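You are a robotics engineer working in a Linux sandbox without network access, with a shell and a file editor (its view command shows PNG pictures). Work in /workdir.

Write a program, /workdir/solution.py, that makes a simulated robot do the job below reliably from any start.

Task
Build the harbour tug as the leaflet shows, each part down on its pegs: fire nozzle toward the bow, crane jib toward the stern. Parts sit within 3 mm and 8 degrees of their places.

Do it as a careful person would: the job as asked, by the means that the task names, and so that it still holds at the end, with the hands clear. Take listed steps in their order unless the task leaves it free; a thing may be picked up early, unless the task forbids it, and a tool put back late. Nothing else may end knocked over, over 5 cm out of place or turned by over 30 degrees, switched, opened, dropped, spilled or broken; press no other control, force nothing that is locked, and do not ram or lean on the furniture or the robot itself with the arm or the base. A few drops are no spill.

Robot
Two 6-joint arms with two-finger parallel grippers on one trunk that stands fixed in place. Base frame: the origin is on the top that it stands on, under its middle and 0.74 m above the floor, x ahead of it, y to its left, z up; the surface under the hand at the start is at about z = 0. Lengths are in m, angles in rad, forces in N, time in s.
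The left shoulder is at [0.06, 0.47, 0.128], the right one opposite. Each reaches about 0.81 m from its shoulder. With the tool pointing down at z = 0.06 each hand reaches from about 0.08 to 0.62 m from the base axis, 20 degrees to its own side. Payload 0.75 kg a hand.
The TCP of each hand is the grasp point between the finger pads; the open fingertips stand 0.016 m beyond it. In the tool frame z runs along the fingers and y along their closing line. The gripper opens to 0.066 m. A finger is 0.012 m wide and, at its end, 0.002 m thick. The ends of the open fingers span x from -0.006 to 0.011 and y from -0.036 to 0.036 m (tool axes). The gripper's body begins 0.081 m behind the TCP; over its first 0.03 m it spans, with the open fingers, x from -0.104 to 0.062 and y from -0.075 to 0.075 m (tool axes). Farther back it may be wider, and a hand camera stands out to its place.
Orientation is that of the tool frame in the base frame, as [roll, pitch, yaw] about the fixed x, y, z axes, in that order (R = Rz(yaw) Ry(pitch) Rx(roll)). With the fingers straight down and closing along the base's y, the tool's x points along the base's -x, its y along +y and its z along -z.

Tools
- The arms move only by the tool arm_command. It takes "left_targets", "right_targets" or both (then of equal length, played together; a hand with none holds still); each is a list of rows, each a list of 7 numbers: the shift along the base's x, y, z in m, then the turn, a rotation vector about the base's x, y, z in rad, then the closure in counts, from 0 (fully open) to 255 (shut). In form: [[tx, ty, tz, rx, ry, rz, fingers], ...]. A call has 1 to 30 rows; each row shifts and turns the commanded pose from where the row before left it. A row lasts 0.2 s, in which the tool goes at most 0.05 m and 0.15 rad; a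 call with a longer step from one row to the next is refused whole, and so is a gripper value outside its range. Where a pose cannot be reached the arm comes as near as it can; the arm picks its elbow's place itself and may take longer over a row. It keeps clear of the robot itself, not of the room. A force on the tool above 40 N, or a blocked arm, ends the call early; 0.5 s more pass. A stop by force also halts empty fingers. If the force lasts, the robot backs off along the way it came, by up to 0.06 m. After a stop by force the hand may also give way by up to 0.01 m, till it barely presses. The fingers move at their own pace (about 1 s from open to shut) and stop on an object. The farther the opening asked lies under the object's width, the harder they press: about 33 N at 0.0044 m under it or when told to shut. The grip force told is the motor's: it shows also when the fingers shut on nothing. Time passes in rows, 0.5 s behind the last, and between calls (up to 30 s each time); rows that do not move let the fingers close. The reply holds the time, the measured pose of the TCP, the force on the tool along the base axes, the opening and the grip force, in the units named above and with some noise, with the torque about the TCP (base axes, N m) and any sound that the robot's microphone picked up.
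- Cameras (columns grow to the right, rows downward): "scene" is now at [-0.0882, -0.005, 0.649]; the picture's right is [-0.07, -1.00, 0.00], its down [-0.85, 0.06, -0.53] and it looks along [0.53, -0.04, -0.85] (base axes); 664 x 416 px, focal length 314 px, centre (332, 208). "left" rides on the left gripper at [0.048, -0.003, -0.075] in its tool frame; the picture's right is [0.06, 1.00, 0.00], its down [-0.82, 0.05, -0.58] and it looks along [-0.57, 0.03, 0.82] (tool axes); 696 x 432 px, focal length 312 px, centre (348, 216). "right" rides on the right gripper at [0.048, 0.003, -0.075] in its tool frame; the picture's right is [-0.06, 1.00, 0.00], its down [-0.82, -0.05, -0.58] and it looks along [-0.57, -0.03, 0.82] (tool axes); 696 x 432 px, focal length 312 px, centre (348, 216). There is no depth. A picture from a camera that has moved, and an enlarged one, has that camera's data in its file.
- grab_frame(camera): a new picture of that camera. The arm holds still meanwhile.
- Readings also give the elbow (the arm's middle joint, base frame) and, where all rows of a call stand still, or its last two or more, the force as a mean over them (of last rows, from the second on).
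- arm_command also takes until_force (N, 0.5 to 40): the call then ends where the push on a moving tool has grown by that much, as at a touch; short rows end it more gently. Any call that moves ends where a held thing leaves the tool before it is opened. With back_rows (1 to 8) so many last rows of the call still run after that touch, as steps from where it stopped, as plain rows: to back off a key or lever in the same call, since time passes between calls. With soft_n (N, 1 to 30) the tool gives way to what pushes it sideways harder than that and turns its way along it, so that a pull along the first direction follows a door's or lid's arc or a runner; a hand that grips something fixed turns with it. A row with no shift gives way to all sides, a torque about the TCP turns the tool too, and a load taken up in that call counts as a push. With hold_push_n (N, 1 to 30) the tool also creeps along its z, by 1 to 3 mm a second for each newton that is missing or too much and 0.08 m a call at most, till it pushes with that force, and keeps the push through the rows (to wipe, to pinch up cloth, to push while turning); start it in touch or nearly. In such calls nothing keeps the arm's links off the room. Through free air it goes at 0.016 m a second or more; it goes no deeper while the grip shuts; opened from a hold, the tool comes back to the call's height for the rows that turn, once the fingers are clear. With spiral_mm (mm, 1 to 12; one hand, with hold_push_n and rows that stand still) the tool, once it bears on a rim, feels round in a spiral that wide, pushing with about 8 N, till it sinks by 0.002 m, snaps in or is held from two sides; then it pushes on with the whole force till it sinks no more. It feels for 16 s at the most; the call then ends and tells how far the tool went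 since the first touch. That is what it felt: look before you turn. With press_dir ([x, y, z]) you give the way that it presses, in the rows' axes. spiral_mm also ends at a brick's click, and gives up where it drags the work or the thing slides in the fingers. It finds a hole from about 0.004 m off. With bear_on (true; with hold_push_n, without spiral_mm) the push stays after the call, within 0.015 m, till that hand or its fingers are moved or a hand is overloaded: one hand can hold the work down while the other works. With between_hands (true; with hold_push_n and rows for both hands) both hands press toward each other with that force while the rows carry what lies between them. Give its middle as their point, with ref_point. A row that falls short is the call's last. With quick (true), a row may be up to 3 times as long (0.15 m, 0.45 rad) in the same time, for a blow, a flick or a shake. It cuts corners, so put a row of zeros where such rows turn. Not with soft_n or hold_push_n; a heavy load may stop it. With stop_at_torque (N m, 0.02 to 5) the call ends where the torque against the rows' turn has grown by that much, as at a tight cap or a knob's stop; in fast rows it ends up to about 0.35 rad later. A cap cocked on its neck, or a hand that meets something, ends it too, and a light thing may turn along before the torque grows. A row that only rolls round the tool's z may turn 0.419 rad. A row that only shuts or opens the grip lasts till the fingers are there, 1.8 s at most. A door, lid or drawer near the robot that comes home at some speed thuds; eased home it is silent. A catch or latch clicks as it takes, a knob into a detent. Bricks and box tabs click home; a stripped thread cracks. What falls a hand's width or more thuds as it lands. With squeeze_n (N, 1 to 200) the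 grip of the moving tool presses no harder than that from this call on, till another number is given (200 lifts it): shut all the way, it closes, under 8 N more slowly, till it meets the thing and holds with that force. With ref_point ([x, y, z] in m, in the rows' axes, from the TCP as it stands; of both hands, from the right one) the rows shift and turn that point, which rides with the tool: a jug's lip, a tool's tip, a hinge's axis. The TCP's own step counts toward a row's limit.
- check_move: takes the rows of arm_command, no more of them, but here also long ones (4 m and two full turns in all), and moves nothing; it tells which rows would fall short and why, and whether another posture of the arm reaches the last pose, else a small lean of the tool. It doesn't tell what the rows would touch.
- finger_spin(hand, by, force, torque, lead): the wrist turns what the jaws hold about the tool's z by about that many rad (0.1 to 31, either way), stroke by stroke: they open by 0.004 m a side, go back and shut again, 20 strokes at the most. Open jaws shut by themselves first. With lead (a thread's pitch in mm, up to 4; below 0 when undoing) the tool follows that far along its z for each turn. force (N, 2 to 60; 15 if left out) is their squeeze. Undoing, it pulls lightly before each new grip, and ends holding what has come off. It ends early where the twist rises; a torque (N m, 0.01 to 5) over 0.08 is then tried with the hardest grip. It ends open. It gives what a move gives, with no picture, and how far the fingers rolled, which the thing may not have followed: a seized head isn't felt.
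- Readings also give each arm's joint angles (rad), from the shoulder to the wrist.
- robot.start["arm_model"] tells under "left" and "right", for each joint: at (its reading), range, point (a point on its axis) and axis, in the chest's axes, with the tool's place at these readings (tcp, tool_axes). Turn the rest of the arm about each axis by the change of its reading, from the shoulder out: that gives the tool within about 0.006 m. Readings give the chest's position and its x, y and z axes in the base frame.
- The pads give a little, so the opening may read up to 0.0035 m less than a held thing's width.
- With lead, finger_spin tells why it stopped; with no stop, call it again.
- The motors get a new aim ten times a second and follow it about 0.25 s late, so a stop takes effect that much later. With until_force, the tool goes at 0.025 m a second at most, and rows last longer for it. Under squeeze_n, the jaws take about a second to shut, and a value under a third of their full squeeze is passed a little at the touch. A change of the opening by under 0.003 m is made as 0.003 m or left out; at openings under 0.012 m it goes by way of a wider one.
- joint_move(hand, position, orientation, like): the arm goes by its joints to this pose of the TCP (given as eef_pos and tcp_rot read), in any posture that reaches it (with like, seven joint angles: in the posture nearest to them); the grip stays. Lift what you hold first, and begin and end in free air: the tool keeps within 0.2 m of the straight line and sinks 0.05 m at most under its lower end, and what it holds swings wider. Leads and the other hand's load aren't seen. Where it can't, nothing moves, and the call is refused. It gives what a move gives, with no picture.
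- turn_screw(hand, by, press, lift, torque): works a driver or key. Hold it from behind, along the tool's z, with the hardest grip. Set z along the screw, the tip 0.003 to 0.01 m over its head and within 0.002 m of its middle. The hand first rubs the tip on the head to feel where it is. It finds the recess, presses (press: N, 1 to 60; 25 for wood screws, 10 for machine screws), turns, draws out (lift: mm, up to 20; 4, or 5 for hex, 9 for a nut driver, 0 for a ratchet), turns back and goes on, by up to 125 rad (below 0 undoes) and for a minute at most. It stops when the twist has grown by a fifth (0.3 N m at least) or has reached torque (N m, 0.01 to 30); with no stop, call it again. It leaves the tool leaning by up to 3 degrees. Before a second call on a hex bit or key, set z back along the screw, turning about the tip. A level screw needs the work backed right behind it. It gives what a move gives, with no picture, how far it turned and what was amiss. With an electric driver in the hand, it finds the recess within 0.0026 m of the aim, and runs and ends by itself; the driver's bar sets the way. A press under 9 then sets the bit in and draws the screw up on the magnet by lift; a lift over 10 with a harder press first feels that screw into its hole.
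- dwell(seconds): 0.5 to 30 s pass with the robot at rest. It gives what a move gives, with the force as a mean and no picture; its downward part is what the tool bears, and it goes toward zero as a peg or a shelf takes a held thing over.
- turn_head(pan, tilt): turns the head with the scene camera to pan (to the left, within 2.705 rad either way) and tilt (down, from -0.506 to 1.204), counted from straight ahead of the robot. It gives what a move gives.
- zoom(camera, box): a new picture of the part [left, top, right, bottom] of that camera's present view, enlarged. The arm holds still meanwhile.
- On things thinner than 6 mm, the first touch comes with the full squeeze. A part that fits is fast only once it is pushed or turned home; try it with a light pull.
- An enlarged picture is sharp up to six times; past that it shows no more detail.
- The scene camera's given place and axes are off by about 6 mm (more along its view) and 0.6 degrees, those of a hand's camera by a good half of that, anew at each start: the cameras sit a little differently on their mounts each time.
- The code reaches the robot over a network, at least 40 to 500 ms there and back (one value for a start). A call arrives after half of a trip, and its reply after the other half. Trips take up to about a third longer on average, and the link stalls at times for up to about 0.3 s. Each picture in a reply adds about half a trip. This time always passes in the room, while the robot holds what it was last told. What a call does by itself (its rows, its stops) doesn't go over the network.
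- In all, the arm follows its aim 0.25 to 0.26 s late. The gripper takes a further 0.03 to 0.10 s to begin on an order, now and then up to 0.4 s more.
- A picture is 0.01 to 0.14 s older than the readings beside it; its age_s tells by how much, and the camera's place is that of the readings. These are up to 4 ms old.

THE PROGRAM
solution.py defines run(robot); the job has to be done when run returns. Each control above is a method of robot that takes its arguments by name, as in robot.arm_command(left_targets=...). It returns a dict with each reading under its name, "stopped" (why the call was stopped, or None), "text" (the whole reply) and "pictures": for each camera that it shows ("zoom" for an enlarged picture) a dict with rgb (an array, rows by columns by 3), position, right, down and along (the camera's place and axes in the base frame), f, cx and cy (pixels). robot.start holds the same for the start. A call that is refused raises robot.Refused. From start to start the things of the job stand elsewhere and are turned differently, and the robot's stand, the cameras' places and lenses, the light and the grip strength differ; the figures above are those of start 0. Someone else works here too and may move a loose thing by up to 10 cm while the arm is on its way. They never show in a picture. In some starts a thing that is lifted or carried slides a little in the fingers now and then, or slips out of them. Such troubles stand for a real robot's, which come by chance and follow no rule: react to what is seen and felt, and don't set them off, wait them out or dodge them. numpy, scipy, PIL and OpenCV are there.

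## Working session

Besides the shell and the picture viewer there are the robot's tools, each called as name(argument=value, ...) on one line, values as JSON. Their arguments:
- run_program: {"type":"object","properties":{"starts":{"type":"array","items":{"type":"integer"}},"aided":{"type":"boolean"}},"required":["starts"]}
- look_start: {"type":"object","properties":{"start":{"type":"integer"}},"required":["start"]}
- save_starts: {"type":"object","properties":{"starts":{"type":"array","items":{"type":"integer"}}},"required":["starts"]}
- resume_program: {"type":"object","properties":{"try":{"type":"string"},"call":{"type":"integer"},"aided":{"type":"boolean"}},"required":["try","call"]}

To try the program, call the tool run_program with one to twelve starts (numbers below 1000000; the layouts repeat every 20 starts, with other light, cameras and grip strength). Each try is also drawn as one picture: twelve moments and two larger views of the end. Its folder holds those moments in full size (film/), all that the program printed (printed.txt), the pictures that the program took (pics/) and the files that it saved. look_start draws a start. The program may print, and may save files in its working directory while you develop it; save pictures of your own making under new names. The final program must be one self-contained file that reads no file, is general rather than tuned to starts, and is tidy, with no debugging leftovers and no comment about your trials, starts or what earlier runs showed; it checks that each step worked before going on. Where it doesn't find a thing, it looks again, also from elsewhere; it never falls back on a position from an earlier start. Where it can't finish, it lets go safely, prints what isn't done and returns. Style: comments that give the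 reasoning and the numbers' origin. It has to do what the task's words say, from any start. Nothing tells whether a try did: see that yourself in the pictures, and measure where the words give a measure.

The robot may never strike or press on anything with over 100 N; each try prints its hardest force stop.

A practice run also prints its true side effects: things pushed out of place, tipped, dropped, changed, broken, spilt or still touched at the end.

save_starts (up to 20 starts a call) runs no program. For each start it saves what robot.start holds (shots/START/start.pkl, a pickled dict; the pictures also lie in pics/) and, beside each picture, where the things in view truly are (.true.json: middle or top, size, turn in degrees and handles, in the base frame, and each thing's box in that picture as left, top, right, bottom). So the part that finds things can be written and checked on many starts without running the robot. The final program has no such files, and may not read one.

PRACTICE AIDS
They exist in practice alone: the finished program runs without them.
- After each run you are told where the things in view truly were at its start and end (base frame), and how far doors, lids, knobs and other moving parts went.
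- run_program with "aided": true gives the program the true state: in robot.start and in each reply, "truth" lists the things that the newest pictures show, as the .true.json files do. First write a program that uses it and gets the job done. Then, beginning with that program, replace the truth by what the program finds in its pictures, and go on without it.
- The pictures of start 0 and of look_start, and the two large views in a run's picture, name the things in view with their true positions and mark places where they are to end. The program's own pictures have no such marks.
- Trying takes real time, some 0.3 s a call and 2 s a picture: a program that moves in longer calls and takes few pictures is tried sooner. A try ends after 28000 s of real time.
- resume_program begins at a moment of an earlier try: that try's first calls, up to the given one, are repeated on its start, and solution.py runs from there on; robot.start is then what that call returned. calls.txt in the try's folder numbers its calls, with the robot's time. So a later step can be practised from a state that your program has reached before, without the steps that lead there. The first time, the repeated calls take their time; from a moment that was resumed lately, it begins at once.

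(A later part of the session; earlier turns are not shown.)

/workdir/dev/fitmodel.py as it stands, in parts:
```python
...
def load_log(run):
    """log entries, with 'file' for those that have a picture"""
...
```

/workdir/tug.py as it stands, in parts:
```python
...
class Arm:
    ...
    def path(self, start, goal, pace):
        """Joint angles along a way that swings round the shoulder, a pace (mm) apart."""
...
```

```bash
cd /workdir && cat dev/base.py dev/fitmodel.py dev/exp1.py dev/exp3.py dev/exp4.py; cat solution.py; ls dev tools runs; cat tools/mont.py
```

```text
import numpy as np, pickle, json, time
from scipy.spatial.transform import Rotation as Rot
def Rz(a): return Rot.from_euler('z',a).as_matrix()
DOWN=np.diag([-1.,1,-1])
def proj(p,P):
    d=np.atleast_2d(P)-p['position']; z=d@p['along']
    return np.stack([p['cx']+p['f']*(d@p['right'])/z, p['cy']+p['f']*(d@p['down'])/z],-1)
def ground(p,u,v,z=0):
    d=p['along']+p['right']*(u-p['cx'])/p['f']+p['down']*(v-p['cy'])/p['f']
    return p['position']+d*(z-p['position'][2])/d[2]
class Rec:
    """records every call"""
    def __init__(s,robot):
        s.r=robot; s.log=[]; s.n=0; s.start=robot.start; s.Refused=robot.Refused; s.tag=None
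        s.log.append(dict(n=0,name='start',kw={},res=s.strip(robot.start)))
    def strip(s,r):
        o={k:v for k,v in r.items() if k!='pictures'}
        o['pictures']={c:{k:v for k,v in p.items() if k!='rgb'} for c,p in r.get('pictures',{}).items()}
        return o
    def __getattr__(s,name):
        f=getattr(s.r,name)
        def g(**kw):
            s.n+=1
            try: r=f(**kw)
            except s.Refused as e:
                s.log.append(dict(n=s.n,name=name,kw=kw,res=None,err=str(e),tag=s.tag)); raise
            s.log.append(dict(n=s.n,name=name,kw=kw,res=s.strip(r),tag=s.tag)); return r
        return g
    def save(s): pickle.dump(s.log,open('log.pkl','wb'))
def zoom_at(robot,cam,p,P,k):
    h,w=p['rgb'].shape[:2]; u,v=proj(p,P)[0]; a,b=w/k/2,h/k/2
    u=np.clip(u,a,w-a); v=np.clip(v,b,h-b)
    return robot.zoom(camera=cam,box=[float(u-a),float(v-b),float(u+a),float(v+b)])
def jm(robot,hand,P,R,like=None):
    kw={} if like is None else dict(like=like)
    return robot.joint_move(hand=hand,position=[float(x) for x in P],orientation=[float(x) for x in Rot.from_matrix(R).as_euler('xyz')],**kw)
"""offline: fit shape parameters (numbers marked ~) to many views"""
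import sys,re,json,pickle,glob; sys.path[:0]=['/workdir','/workdir/dev']
from tug import *
import tug
from PIL import Image
def loadpic(f):
    f=f[:-4] if f.endswith('.png') else f
    p=json.load(open(f+'.json')); p['rgb']=np.array(Image.open(f+'.png').convert('RGB')); P=Picture(p); P.file=f; return P
NUM=re.compile(r'~(-?[0-9.]+)')
class Model:
    def __init__(s,text,solid=True,env=None):
        s.text=text; s.p=np.array([float(x) for x in NUM.findall(text)]); s.p0=s.p.copy(); s.solid=solid; s.env=env or {}
        c=itertools.count(); t=NUM.sub(lambda m:'_p[%d]'%next(c),text)
        body,_,defs=t.partition('@')
        s.code=compile(defs.strip()+'\n_out='+body.strip(),'m','exec')
    def shape(s,p=None,solid=None):
        g=dict(vars(tug)); g.update(s.env); g['_p']=s.p if p is None else p; exec(s.code,g); return Shape(g['_out'],None if (s.solid if solid is None else solid) else 0)
    def source(s,nd=2):
        c=itertools.count(); return NUM.sub(lambda m:'~%g'%round(s.p[next(c)],nd),s.text)
def read_models(f): return {l.split(':')[0]:l.split(':',1)[1].strip() for l in open(f) if l.strip()}
def coarse(shape,T,pic,reach,yaws=(0,),px=0.45,covers=()):
    """search over image shifts and yaws"""
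    c=carry(T,shape.middle); k=min(1,(c[2]/pic.f)/px)
    im=cv2.resize(cv2.GaussianBlur(pic.rgb,(0,0),0.7/k),None,fx=k,fy=k,interpolation=cv2.INTER_AREA)
    gx=cv2.Sobel(im,cv2.CV_32F,1,0)/8; gy=cv2.Sobel(im,cv2.CV_32F,0,1)/8; L=(im.mean(2)+40)**2
    A,B,C=(gx*gx).sum(2)/L,(gx*gy).sum(2)/L,(gy*gy).sum(2)/L
    R=int(reach/px); maps=[]
    for a in np.arange(12)*np.pi/12:
        cs,sn=np.cos(a),np.sin(a); g=np.sqrt((A*cs*cs+2*B*cs*sn+C*sn*sn).clip(0)); t=np.sqrt((A*sn*sn-2*B*cs*sn+C*cs*cs).clip(0))
        g=(g-t).clip(0)*3; maps.append(np.pad(g*g/(g*g+0.2**2),R+1))
    best=None
    for y in yaws:
        T1=T@upright(0,0,0,y); e=Edges(shape,T1,pic,max(1.0,shape.radius/25),covers)
        if len(e.points)<10: continue
        q=np.round((e.pixels+0.5)*k-0.5).astype(int); o=np.round(np.arctan2(e.out[:,1],e.out[:,0])/np.pi*12).astype(int)%12
        S=sum(maps[b][v+1:v+2*R+2,u+1:u+2*R+2] for (u,v),b in zip(q,o))/(len(q)+20)
        v,u=np.unravel_index(S.argmax(),S.shape)
        if best is None or S.max()>best[0]:
            r0=pic.ray(pic.project(c)); r1=pic.ray(pic.project(c)+(np.array([u,v])-R)/k)
            best=(S.max(),pose(turn=rotation(np.cross(unit(r0),unit(r1))))@T1,y)
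    return best
def bundle(M,views,sigmas=(0.8,0.6,0.4,0.3,0.2,0.15,0.1,0.1),free=True,psig=1.5,step=0.5,verbose=True,its=4):
    """views: dicts pics,T,T0,cov, covers"""
    n=len(M.p)
    for sg in sigmas:
        E=[]; cache={}
        def get(env):
            key=tuple(sorted(env.items()))
            if key not in cache:
                M.env.update(env); sh=M.shape()
                cache[key]=sh,(np.stack([(M.shape(M.p+1e-3*np.eye(n)[j],False).ends-sh.ends)/1e-3 for j in range(n)],-1) if free else None)
            return cache[key]
        for v in views:
            es=[]
            for pic in v['pics']:
                sh,D=get(getattr(pic,'env',{}))
                e=Edges(sh,v['T'],pic,step,getattr(pic,'covers',v.get('covers',())))
                if len(e.points)<10: continue
                sc=np.median(e.scale); e.sg=max(sg*sc,0.5); e.search(3*e.sg+1,min(max(0.6,e.sg*0.4),3)); e.p0=e.points.copy()
                if free: e.D=D[e.edge,0]*(1-e.share)[:,None,None]+D[e.edge,1]*e.share[:,None,None]
                es.append(e)
            E.append(es)
        dp=np.zeros(n)
        for it in range(its):
            Hp=np.eye(n)/psig**2; gp=-(M.p+dp-M.p0)/psig**2; keep=[]
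            for v,es in zip(views,E):
                I=np.linalg.inv(v['cov']); H=I.copy(); g=-I@untwist(inverse(v['T0'])@v['T']); B=np.zeros((6,n)); ws=[];rs=[]
                for e in es:
                    if free: e.points=e.p0+e.D@dp
                    r,w=e.match(v['T'],e.sg); J=e.slopes(v['T']); ws.append(w); rs.append(r/e.scale); w=w/e.sg**2*0.3
                    H+=J.T@(J*w[:,None]); g+=J.T@(w*r)
                    if free:
                        Jp=np.einsum('ij,ijk->ik',J[:,:3],e.D); Hp+=Jp.T@(Jp*w[:,None]); gp+=Jp.T@(w*r); B+=J.T@(Jp*w[:,None])
                Hi=np.linalg.inv(H); keep.append((Hi,g,B)); Hp-=B.T@Hi@B; gp-=B.T@Hi@g
                if ws: w=np.concatenate(ws); v['q']=w.mean(); v['rms']=np.sqrt((w*np.concatenate(rs)**2).sum()/(w.sum()+1e-9)); v['C']=Hi
                else: v['q']=0; v['rms']=0
            d=np.linalg.solve(Hp,gp) if free else np.zeros(n); dp+=d
            for v,(Hi,g,B) in zip(views,keep): v['T']=v['T']@twist(Hi@(g-B@d))
        M.p=M.p+dp
    if verbose: print('q',' '.join('%.2f'%v['q'] for v in views[:24]),'rms %.3f'%np.mean([v['rms'] for v in views]))
def overlay(shape,T,pic,size=None,covers=(),step=None,pad=1.15):
    im=pic.rgb.clip(0,255).astype(np.uint8); e=Edges(shape,T,pic,step or shape.radius/45,covers)
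    if size:
        q=pic.project(carry(T,shape.corners)); c=(q.min(0)+q.max(0))/2; k=size/((q.max(0)-q.min(0)).max()*pad); A=np.array([[k,0,size/2-k*c[0]],[0,k,size/2-k*c[1]]])
        im=cv2.warpAffine(im,A,(size,size),flags=cv2.INTER_CUBIC); px=e.pixels*k+A[:,2]
    else: px=e.pixels; im=im.copy()
    im=(255*(im/255.)**0.75).astype(np.uint8)
    for p,r in zip(px,e.rim):
        u,v=np.round(p).astype(int)
        if 0<=u<im.shape[1] and 0<=v<im.shape[0]: im[v,u]=(255,0,255) if r else (0,255,255)
    return im
def sheet(ims,cols,out):
    h=max(i.shape[0] for i in ims); w=max(i.shape[1] for i in ims); W=np.zeros((h*((len(ims)+cols-1)//cols),w*cols,3),np.uint8)
    for k,i in enumerate(ims): W[k//cols*h:k//cols*h+i.shape[0],k%cols*w:k%cols*w+i.shape[1]]=i
    Image.fromarray(W).save(out)
def load_log(run):
    """log entries, with 'file' for those that have a picture"""
    run=glob.glob(f'/workdir/runs/{run}*')[0]
    L=pickle.load(open(run+'/log.pkl','rb'))
    files=sorted([f for f in glob.glob(run+'/pics/*.png') if not f.split('/')[-1].startswith('000')],key=lambda f:int(f.split('/')[-1].split('_')[0]))
    E=[e for e in L[1:] if e['res'] and e['res']['pictures']]
    assert len(E)==len(files),(len(E),len(files))
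    for e,f in zip(E,files): e['file']=f
    return L
def tool_of(res,h): return pose(1000*np.array(res[h+'_eef_pos']),Rotation.from_euler('xyz',res[h+'_tcp_rot']).as_matrix())
import sys; sys.path[:0]=['/workdir','/workdir/dev']
from tug import *
from base import Rec
np.set_printoptions(suppress=True,precision=2,linewidth=170)
GR={'bollard':(0,13,2.5),'deck hatch':(90,26,3),'towing post':(90,15,2.5),'towing winch':(90,28,2.5),'capstan':(0,15,2.5),'anchor windlass':(90,18,2.5),
'crane post':(0,16,2.5),'lifeboat':(0,19,2.5),'life raft':(0,14,2.5),'deckhouse':(0,52,10),'crane jib':(0,15,3),'wheelhouse':(0,40,8),'fire nozzle':(0,14,3),'smoke stack':(0,15,8),'roof':(0,46,2.5),'mast':(90,18,3),'radar':(90,14,3)}
def tw(T): return untwist(T)/np.r_[1,1,1,DEG,DEG,DEG]
def up(T,h): return pose((0,0,h))@T
def run(robot0):
    robot=Rec(robot0)
    try: go(robot)
    finally: robot.save()
class B:
  def __init__(s,robot):
    s.robot=robot; s.arms=[Arm(robot,h) for h in('left','right')]; s.head=Head(robot); s.g=Gauge(*s.arms,s.head); s.built=[]
    t=[t for t in robot.start['truth'] if t['name']=='tug hull'][0]
    s.g.place[:]=(1000*t['centre'][0],1000*t['centre'][1],66,t['yaw']*DEG); s.g.loosen(2,1)
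    for a in s.arms:
        T=a.tool; a.anchor(up(T,10)); s.park(a); f=a.find_fingers(); print(a.side,'fingers',round(f.quality,2),tw(inverse(a.lens)@a.mount))
    for a in s.arms:
        c=s.g.hull[:3,3]; d=c[:2]-a.shoulder[:2]; R=np.linalg.norm(d); az=math.atan2(d[1],d[0])
        for k,(r,z,roll) in enumerate([(min(R,480)-20,200,0),(min(R-60,400),150,-1.5),(min(R+40,540),130,3.0-0.3),(min(R,520),130,1.4),(min(R-110,400),130,0.1)]):
            T=upright(*(a.shoulder[:2]+r*d/R),z,az-roll)@DOWN
            a.move(T); s.sight(a,reach=25 if k==0 else 12 if k<3 else 5)
        print(a.errors[:6]/DEG,a.errors[6:9],a.errors[9:]/DEG)
        a.move(up(a.tool,80)); s.park(a)
  def park(s,a): a.move(upright(300,470*a.sign,300)@DOWN)
  def covers(s,a,H,held=None):
    return [a.own_fingers()]+[(SHAPES[n],H@T) for n,T in s.built]+([(held[0],inverse(a.mount)@held[1])] if held else [])
  def sight(s,a,reach=0,held=None,pics=None):
    pics=pics or [a.shoot()]; ex=s.g.expect(a); guess,doubt,_=ex; cov=s.covers(a,guess,held)
    st=slide(HULL,pics[0],[guess@upright(0,0,0,y*DEG) for y in (np.arange(-6,7) if reach>20 else (-2,-1,0,1,2) if reach>10 else (0,))],reach,1.0,cov)[0][1] if reach else None
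    f=Fit(HULL,pics,guess,doubt,cov,st,rough=3.0 if reach>10 else 1.0)
    print('  hull q %.2f'%f.quality,tw(inverse(a.camera)@s.g.hull@inverse(f.T)))
    if f.quality>0.4: s.g.learn(ex,f)
    return a.camera@f.T
  def grip_pose(s,name,k=0):
    ang,w,z=GR[name]; return upright(0,0,z+TIP_REACH,ang*DEG+k*math.pi)@DOWN@pose((-TIP_X,0,0))
  def look(s,a,name,W,reach=8,yaws=(0,)):
    sh=SHAPES[name]; pic=a.shoot(carry(W,sh.corners),1.6); g=inverse(a.camera)@W; cov=[a.own_fingers()]
    st=slide(sh,pic,[g@upright(0,0,0,y*DEG) for y in yaws],reach,0.45,cov)[0][1]
    f=Fit(sh,[pic],g,spread((10,10,1),(0.5,0.5,90)),cov,st,1.0); W=a.camera@f.T
    return W,f
  def settle(s,a,T,tol=0.7,n=3):
    for k in range(n):
        a.move(T,pace=15); e=tw(inverse(T)@a.tool)
        if np.abs(e[:3]).max()<tol: break
    return e,k
  def pick(s,a,name,W,k,yaws=(-6,-3,0,3,6)):
    G=s.grip_pose(name,k); T=W@G
    a.move(pose((*a.tool[:2,3],max(a.tool[2,3],200)),a.tool[:3,:3]),pose((*T[:2,3],200),T[:3,:3]),pose((*T[:2,3],80),T[:3,:3]),gap=66)
    W,f=s.look(a,name,W,12,yaws); print(name,'seen q %.2f'%f.quality,W[:3,3],'yaw %.1f tilt %.2f'%(yaw_of(W)/DEG,tilt_of(W)/DEG))
    if len(yaws)>10:
        k=min((0,1),key=lambda k:abs(a.joints_for(W@s.grip_pose(name,k))[5])); G=s.grip_pose(name,k); a.move(pose((*(W@G)[:2,3],80),(W@G)[:3,:3])); W,f=s.look(a,name,W,5)
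    a.move(up(W@G,20),gap=min(66,GR[name][1]+14))
    e,n=s.settle(a,W@G); print('  at grasp',e,n)
    a.grip(0); a.send([],3); H=inverse(a.tool)@W
    a.move(up(W@G,20),pace=10); print('  gap %.1f'%a.gap)
    H0=inverse(G); H0[0,3]=H[0,3]; H0[2,3]=H[2,3]
    H=s.held(a,name,H0); a.move(pose((*a.tool[:2,3],200),a.tool[:3,:3]))
    return W,H,k
  def held(s,a,name,H,pic=None):
    sh=SHAPES[name]; pic=pic or a.shoot(carry(a.tool@H,sh.corners),1.4); g=inverse(a.mount)@H
    f=Fit(sh,[pic],g,spread(1,2),[a.own_fingers()],None,1.0); H1=a.mount@f.T
    print('  held q %.2f'%f.quality,tw(H1@inverse(H))[3:],H1[:3,3]-H[:3,3]); return H1
def go(robot):
    b=B(robot); L,R=b.arms
    truth=robot.start['truth']; P=[(t['name'],upright(1000*t['centre'][0],1000*t['centre'][1],0,t['yaw']*DEG)@pose((-SHAPES[t['name']].middle[0],0,0)),0) for t in truth if t['name'] in SHAPES]
    P+=[(n,upright(*c,0,0),1) for n,c in {'wheelhouse':(381,-32),'mast':(373,-186),'roof':(391,-268),'radar':(51,222),'fire nozzle':(70,-329)}.items()]
    done=set()
    for name,W,unk in P:
        if name in done or name in('towing post','towing winch','deck hatch','anchor windlass','life raft'): continue
        done.add(name); a,o=(L,R) if W[1,3]>0 else (R,L); robot.tag=name
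        k=min((0,1),key=lambda k:abs(a.joints_for(W@b.grip_pose(name,k))[5]))
        W,H,k=b.pick(a,name,W,k,np.arange(0,360 if name=='fire nozzle' else 180,5) if unk else (-6,-3,0,3,6))
        back=a.tool; sg=a.sign
        # show
        az=math.atan2(-470,110); roll=a.joints[5]*0
        a.move(upright(300,300*sg,300,-sg*0.6)@DOWN,a.forward([az*sg*0.6,-0.2,1.4,0,0.9,0]),a.forward([az*sg,-0.15,1.35,0,0.25,0]))
        o.move(o.forward([-az*sg*0.6,-0.25,1.5,0,0.9,0]),o.forward([-az*sg,-0.2,1.45,0,0.25,0]))
        robot.dwell(seconds=0.5); robot.tag=('under',name,a.tool@H,o.camera); o.shoot(carry(a.tool@H,SHAPES[name].corners),1.5); robot.tag=name
        o.move(o.forward([-az*sg*0.6,-0.25,1.5,0,0.9,0])); b.park(o)
        a.move(a.forward([az*sg*0.6,-0.2,1.4,0,0.9,0]),upright(300,300*sg,300,-sg*0.6)@DOWN)
        a.move(back); H=b.held(a,name,H); T=W@inverse(H); a.move(up(T,20)); a.move(up(T,0.3),pace=10); a.grip(min(66,GR[name][1]+10)); a.send([],2); a.move(up(T,60),up(T,180)); b.park(a)
    print(L.lead*1000,R.lead*1000)
from exp1 import *
import exp1
def run(robot0):
    robot=Rec(robot0)
    try: go(robot)
    finally: robot.save()
def go(robot):
    b=B(robot); L,R=b.arms
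    truth=robot.start['truth']; P=[(t['name'],upright(1000*t['centre'][0],1000*t['centre'][1],0,t['yaw']*DEG)@pose((-SHAPES[t['name']].middle[0],0,0)),0) for t in truth if t['name'] in SHAPES]
    jobs=[('bollard',(-140,44,0),R,(0,0)),('bollard',(-140,-44,0),L,(0,0)),('deck hatch',(-158,0,0),R,(0,0)),('towing post',(-114,0,0),L,(0,0)),('towing winch',(-70,0,0),R,(0,0)),('capstan',(168,0,0),R,(1.2,0)),('crane post',(-60,48,0),R,(0,1.2)),('lifeboat',(-70,-48,0),R,(0,2.5)),('life raft',(30,48,0),R,(-2,0))]
    for name,at,a,off in jobs:
        W=min([p[1] for p in P if p[0]==name],key=lambda W:np.linalg.norm(W[:2,3]-a.shoulder[:2])); robot.tag=name
        k=min((0,1),key=lambda k:abs(a.joints_for(W@b.grip_pose(name,k))[5]))
        W,H,k=b.pick(a,name,W,k)
        k=min((0,1),key=lambda k:abs(a.joints_for(b.g.hull@upright(*at,k*math.pi)@inverse(H))[5])); seat=upright(*at,k*math.pi)
        S=b.g.hull@seat; T=lambda h:up(S@pose((*off,0)),h)@inverse(H)
        a.move(T(100),T(35)); b.g.loosen(0.5,0.2)
        wide=a.shoot(); zoom=a.shoot(carry(S,[(-45,-45,0),(45,45,0),(45,-45,0),(-45,45,0)]),1.0)
        H=b.held(a,name,H); Hull=b.sight(a,0,(SHAPES[name],H),[wide,zoom]); S=Hull@seat
        def err(tag):
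            pic=a.shoot(carry(a.tool@H,SHAPES[name].corners),1.4); e=tw(inverse(S)@a.tool@H); r=robot.log[-2]['res']
            print('   ',tag,e,r.get(a.side+'_mean force'),[l for l in a.text.split('\n') if 'heard' in l],a.stopped); return e,pic
        a.move(T(15),pace=10); err('15')
        for i in range(4):
            a.move(T(9.5),pace=10); e,pic=err('9.5')
            if np.abs(e[:2]-off).max()<0.5: break
        for h in (4.5,0,-3,-8,-16):
            a.move(T(h),pace=2.5,touch=True); e,pic=err(str(h)); 
            if h in(4.5,-16): b.held(a,name,H,pic)
            if h==0 and e[2]>5: off=(0,0); a.move(T(11)); err('11'); a.move(T(9)); err('9'); a.move(T(4),touch=True); err('4')
        a.move(up(a.tool,0.5),touch=True); err('relax')
        a.grip(min(66,GR[name][1]+10)); a.send([],1); a.move(up(T(0),15),up(T(0),35),pace=10); a.grip(66); a.send([],2)
        b.built.append((name,seat)); b.g.loosen(0.5,0.2); Hull=b.sight(a); pic=a.shoot(carry(Hull@seat,SHAPES[name].corners),1.5)
        f=Fit(SHAPES[name],[pic],inverse(a.camera)@Hull@seat,spread(2,3),[a.own_fingers()]); print('  RESULT q %.2f'%f.quality,tw(inverse(Hull@seat)@a.camera@f.T))
        a.move(up(a.tool,100)); b.park(a)
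    print(L.lead*1000,R.lead*1000)
    for c in ([[0,-0.12,-0.2,0,0,0,0]],[[-0.22,-0.125,-0.28,0,0,0,0]],[[0.6,0,0,0,0,0,0]]):
        r=robot.check_move(left_targets=c); print({k:v for k,v in r.items() if k!='pictures'})
from exp1 import *
def run(robot0):
    robot=Rec(robot0)
    try: go(robot)
    finally: robot.save()
def go(robot):
    arms=[Arm(robot,h) for h in('left','right')]; head=Head(robot)
    for a in arms:
        a.anchor(up(a.tool,10)); a.move(upright(260,470*a.sign,330)@DOWN); robot.tag='fingers'; a.find_fingers()
    for pan in (0.3,-0.45):
        robot.tag=('wide',pan); head.turn(pan,0.95)
        P=carry(inverse(head.camera),[(x,y,0) for x in(-20,620) for y in ((-100,620) if pan>0 else (-850,-100))]); px=head.wide.project(P); lo=px.min(0).clip(0); hi=np.minimum(px.max(0),head.wide.size)
        t=head.wide.size//4; n=np.ceil((hi-lo)/t).astype(int); lo=np.minimum(lo.astype(int),head.wide.size-n*t)
        robot.tag=('tile',pan)
        for j in range(n[1]):
            for i in range(n[0]):
                c=lo+t*(i,j); robot.zoom(camera='scene',box=[int(x) for x in (*c,*(c+t))])
    for a in arms:
        for k,(x,y,yaw) in enumerate([(330,330,0),(300,120,-0.5),(250,200,-2.6)]):
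            a.move(upright(x,y*a.sign,300,yaw*a.sign)@DOWN); robot.tag=('hand',a.side,k); a.shoot()
            for i in range(2): robot.zoom(camera=a.side,box=[348*i,0,348*(i+1),216])
        a.move(upright(260,470*a.sign,330)@DOWN)
import sys; sys.path[:0]=['/workdir','/workdir/dev']
from exp4 import run
dev:
__pycache__
an1.py
an2.py
an3.py
an4.py
base.py
exp1.py
exp2.py
exp3.py
exp4.py
finger.txt
fit1.py
fit2.py
fit3.py
fit4.py
fitmodel.py
hull0.txt
hull1.txt
hull2.txt
hull3.txt
kin.py
models0.txt
models1.txt
models1a.txt
models2.txt
models3.txt
t1.py
t2.py
t3.py
t4.py
t5.py
views1.pkl
views3.pkl

runs:
002_start1
003_start6
004_start6
005_start6
006_start6
007_start6
008_start6
009_start6
010_start6
011_start6
012_start21
013_start20
013_start25
013_start28
013_start33
013_start36
013_start38

tools:
mont.py
import sys
from PIL import Image, ImageDraw
# usage: mont.py out cols scale files...
out=sys.argv[1]; cols=int(sys.argv[2]); sc=float(sys.argv[3]); fs=sys.argv[4:]
ims=[Image.open(f).convert('RGB') for f in fs]
ims=[i.resize((int(i.width*sc),int(i.height*sc)),Image.LANCZOS) for i in ims]
w=max(i.width for i in ims); h=max(i.height for i in ims)
W=Image.new('RGB',(w*cols,h*((len(ims)+cols-1)//cols)))
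for k,i in enumerate(ims):
    W.paste(i,((k%cols)*w,(k//cols)*h)); ImageDraw.Draw(W).text(((k%cols)*w+3,(k//cols)*h+3),fs[k].split('/')[-1][:-4],fill=(255,255,0))
W.save(out)
```

```bash
cd /workdir && ls runs/013_start20 runs/013_start20/pics | head -80; python3 tools/mont.py /tmp/a.png 3 1 $(for s in 20 25 28 33 36 38; do ls runs/013_start$s/pics/*scene.png | sed -n 2,2p; done); python3 tools/mont.py /tmp/b.png 3 1 $(for s in 20 25 28 33 36 38; do ls runs/013_start$s/pics/*scene.png | sed -n 3,3p; done)
```

```text
runs/013_start20:
calls.txt
film
film.png
log.pkl
pics
printed.txt
solution.py

runs/013_start20/pics:
000_left.json
000_left.png
000_right.json
000_right.png
000_scene.json
000_scene.png
004_left.json
004_left.png
005_zoom.json
005_zoom.png
008_right.json
008_right.png
009_zoom.json
009_zoom.png
012_scene.json
012_scene.png
013_zoom.json
013_zoom.png
014_zoom.json
014_zoom.png
015_zoom.json
015_zoom.png
016_zoom.json
016_zoom.png
017_zoom.json
017_zoom.png
018_zoom.json
018_zoom.png
020_scene.json
020_scene.png
021_zoom.json
021_zoom.png
022_zoom.json
022_zoom.png
023_zoom.json
023_zoom.png
024_zoom.json
024_zoom.png
025_zoom.json
025_zoom.png
026_zoom.json
026_zoom.png
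028_left.json
028_left.png
030_zoom.json
030_zoom.png
031_zoom.json
031_zoom.png
033_left.json
033_left.png
034_zoom.json
034_zoom.png
035_zoom.json
035_zoom.png
038_left.json
038_left.png
039_zoom.json
039_zoom.png
040_zoom.json
040_zoom.png
044_right.json
044_right.png
045_zoom.json
045_zoom.png
046_zoom.json
046_zoom.png
049_right.json
049_right.png
050_zoom.json
050_zoom.png
```

View /tmp/a.png

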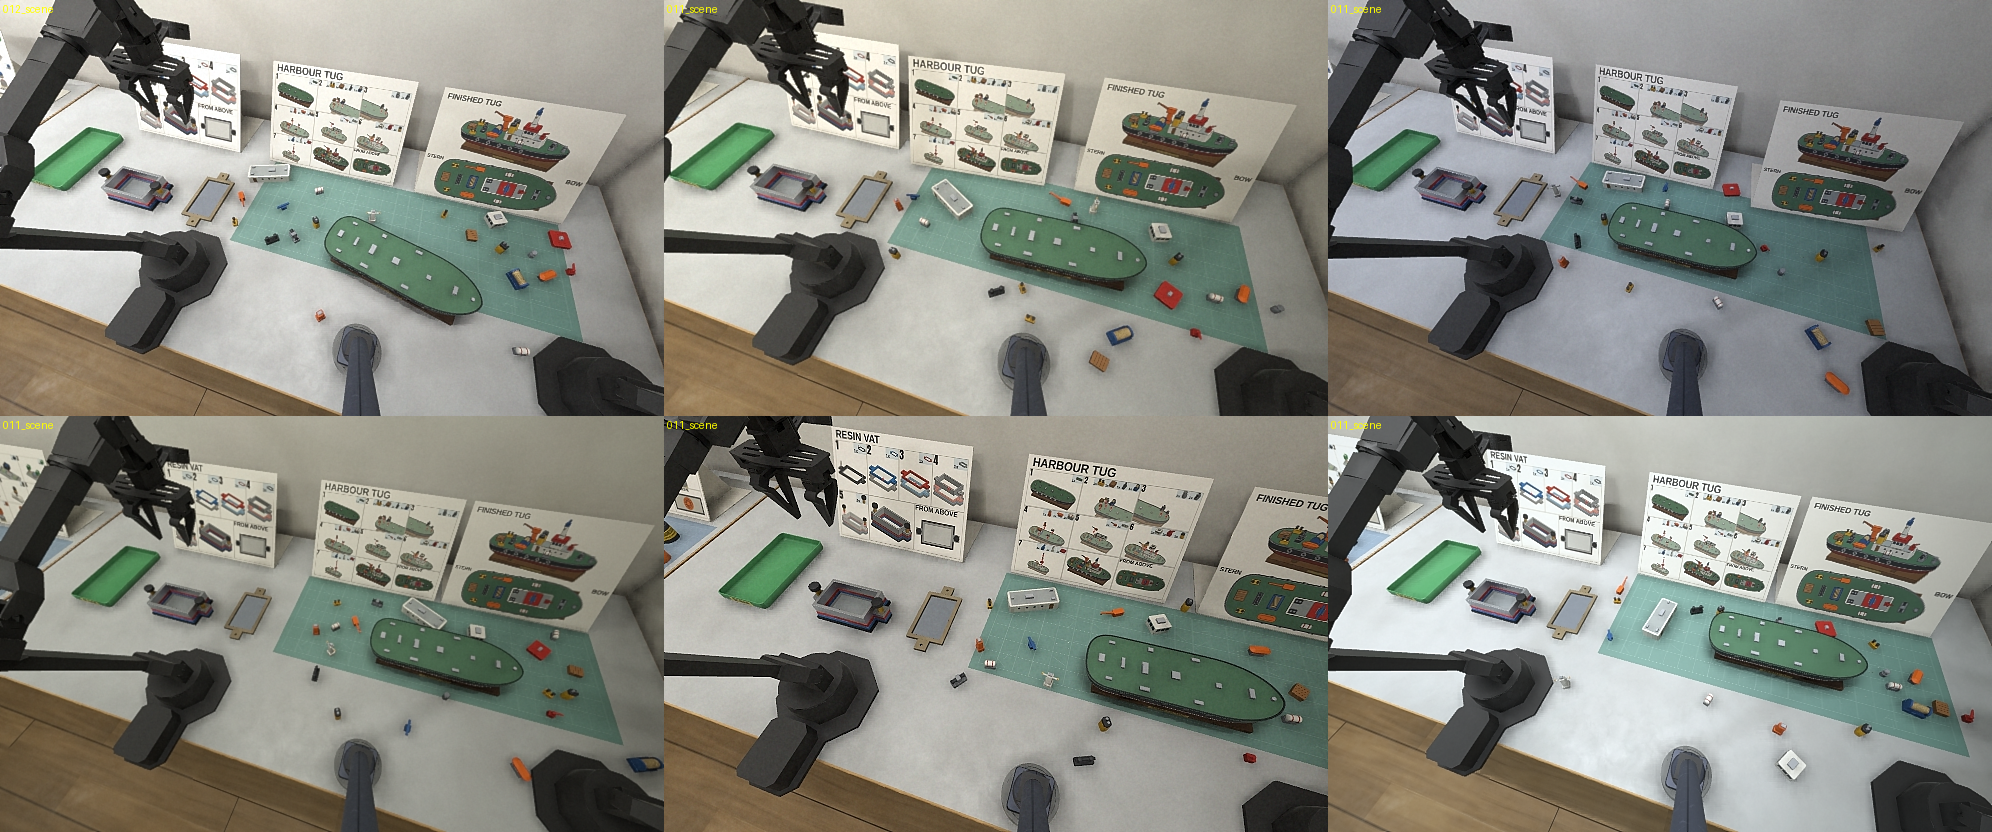

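View /tmp/b.png

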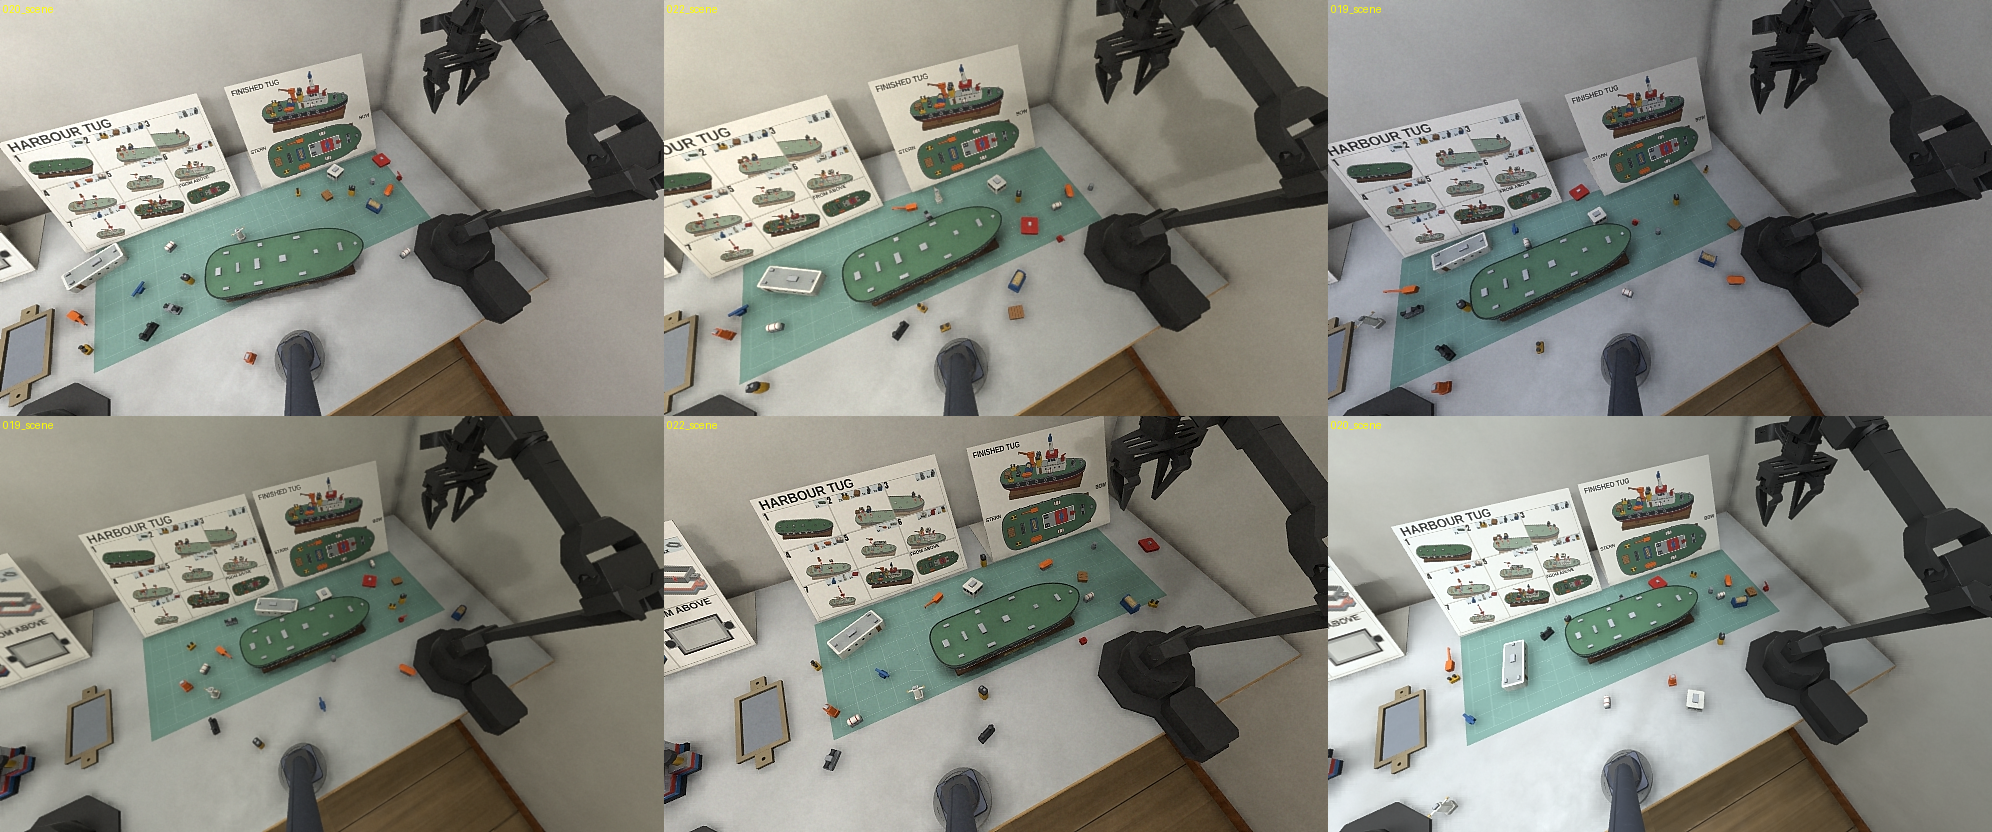

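```bash
cd /workdir && python3 - <<'E'
import sys; sys.path[:0]=['/workdir','/workdir/dev']
from fitmodel import *
L=load_log('013_start28')
fs=[e['file'] for e in L[1:] if 'file' in e and e['tag'][0]=='tile']
print(fs)
import subprocess
subprocess.run(['python3','tools/mont.py','/tmp/a.png','3','0.9']+fs)
fs=[e['file'] for e in L[1:] if 'file' in e and e['tag'][0]=='hand' and e['name']=='grab_frame']
subprocess.run(['python3','tools/mont.py','/tmp/b.png','3','0.9']+fs)
for t in L[0]['res']['truth']: print(t)
E
```

```text
['/workdir/runs/013_start28/pics/012_zoom.png', '/workdir/runs/013_start28/pics/013_zoom.png', '/workdir/runs/013_start28/pics/014_zoom.png', '/workdir/runs/013_start28/pics/015_zoom.png', '/workdir/runs/013_start28/pics/016_zoom.png', '/workdir/runs/013_start28/pics/017_zoom.png', '/workdir/runs/013_start28/pics/020_zoom.png', '/workdir/runs/013_start28/pics/021_zoom.png', '/workdir/runs/013_start28/pics/022_zoom.png', '/workdir/runs/013_start28/pics/023_zoom.png', '/workdir/runs/013_start28/pics/024_zoom.png', '/workdir/runs/013_start28/pics/025_zoom.png']
{'name': 'tug hull', 'centre': [0.256, 0.07, 0.037], 'size': [0.38, 0.132, 0.073], 'yaw': -89.0, 'tilt': 0, 'foot_top_z': [0.0, 0.073]}
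{'name': 'deckhouse', 'centre': [0.425, 0.297, 0.017], 'size': [0.13, 0.052, 0.033], 'yaw': -84.0, 'tilt': 0, 'foot_top_z': [0.0, 0.033]}
{'name': 'towing winch', 'centre': [0.126, -0.278, 0.015], 'size': [0.028, 0.044, 0.03], 'yaw': 129.0, 'tilt': 0, 'foot_top_z': [0.0, 0.03]}
{'name': 'towing post', 'centre': [0.188, 0.342, 0.014], 'size': [0.015, 0.038, 0.028], 'yaw': -58.0, 'tilt': 0, 'foot_top_z': [0.0, 0.028]}
{'name': 'deck hatch', 'centre': [0.185, -0.406, 0.006], 'size': [0.026, 0.032, 0.012], 'yaw': -73.0, 'tilt': 0, 'foot_top_z': [0.0, 0.012]}
{'name': 'anchor windlass', 'centre': [0.315, 0.41, 0.012], 'size': [0.018, 0.036, 0.023], 'yaw': 3.0, 'tilt': 0, 'foot_top_z': [0.0, 0.023]}
{'name': 'capstan', 'centre': [0.259, -0.197, 0.011], 'size': [0.015, 0.015, 0.022], 'yaw': -120.0, 'tilt': 0, 'foot_top_z': [0.0, 0.022]}
{'name': 'bollard', 'centre': [0.11, 0.16, 0.01], 'size': [0.022, 0.013, 0.019], 'yaw': -9.0, 'tilt': 0, 'foot_top_z': [0.0, 0.019]}
{'name': 'bollard', 'centre': [0.407, -0.448, 0.01], 'size': [0.022, 0.013, 0.019], 'yaw': 133.0, 'tilt': 0, 'foot_top_z': [0.0, 0.019]}
{'name': 'life raft', 'centre': [0.136, -0.055, 0.011], 'size': [0.026, 0.014, 0.022], 'yaw': -138.0, 'tilt': 0, 'foot_top_z': [0.0, 0.022]}
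{'name': 'life raft', 'centre': [0.38, 0.14, 0.011], 'size': [0.026, 0.014, 0.022], 'yaw': -175.0, 'tilt': 0, 'foot_top_z': [0.0, 0.022]}
{'name': 'lifeboat', 'centre': [0.046, -0.309, 0.012], 'size': [0.046, 0.019, 0.023], 'yaw': 62.0, 'tilt': 0, 'foot_top_z': [0.0, 0.023]}
{'name': 'crane post', 'centre': [0.12, 0.345, 0.022], 'size': [0.02, 0.016, 0.043], 'yaw': 174.0, 'tilt': 0, 'foot_top_z': [0.0, 0.043]}
{'name': 'crane jib', 'centre': [0.381, 0.437, 0.012], 'size': [0.064, 0.015, 0.024], 'yaw': -105.0, 'tilt': 0, 'foot_top_z': [0.0, 0.024]}
{'name': 'smoke stack', 'centre': [0.271, 0.297, 0.02], 'size': [0.02, 0.015, 0.04], 'yaw': -161.0, 'tilt': 0, 'foot_top_z': [0.0, 0.04]}
{'name': 'smoke stack', 'centre': [0.331, -0.294, 0.02], 'size': [0.02, 0.015, 0.04], 'yaw': -14.0, 'tilt': 0, 'foot_top_z': [0.0, 0.04]}
```

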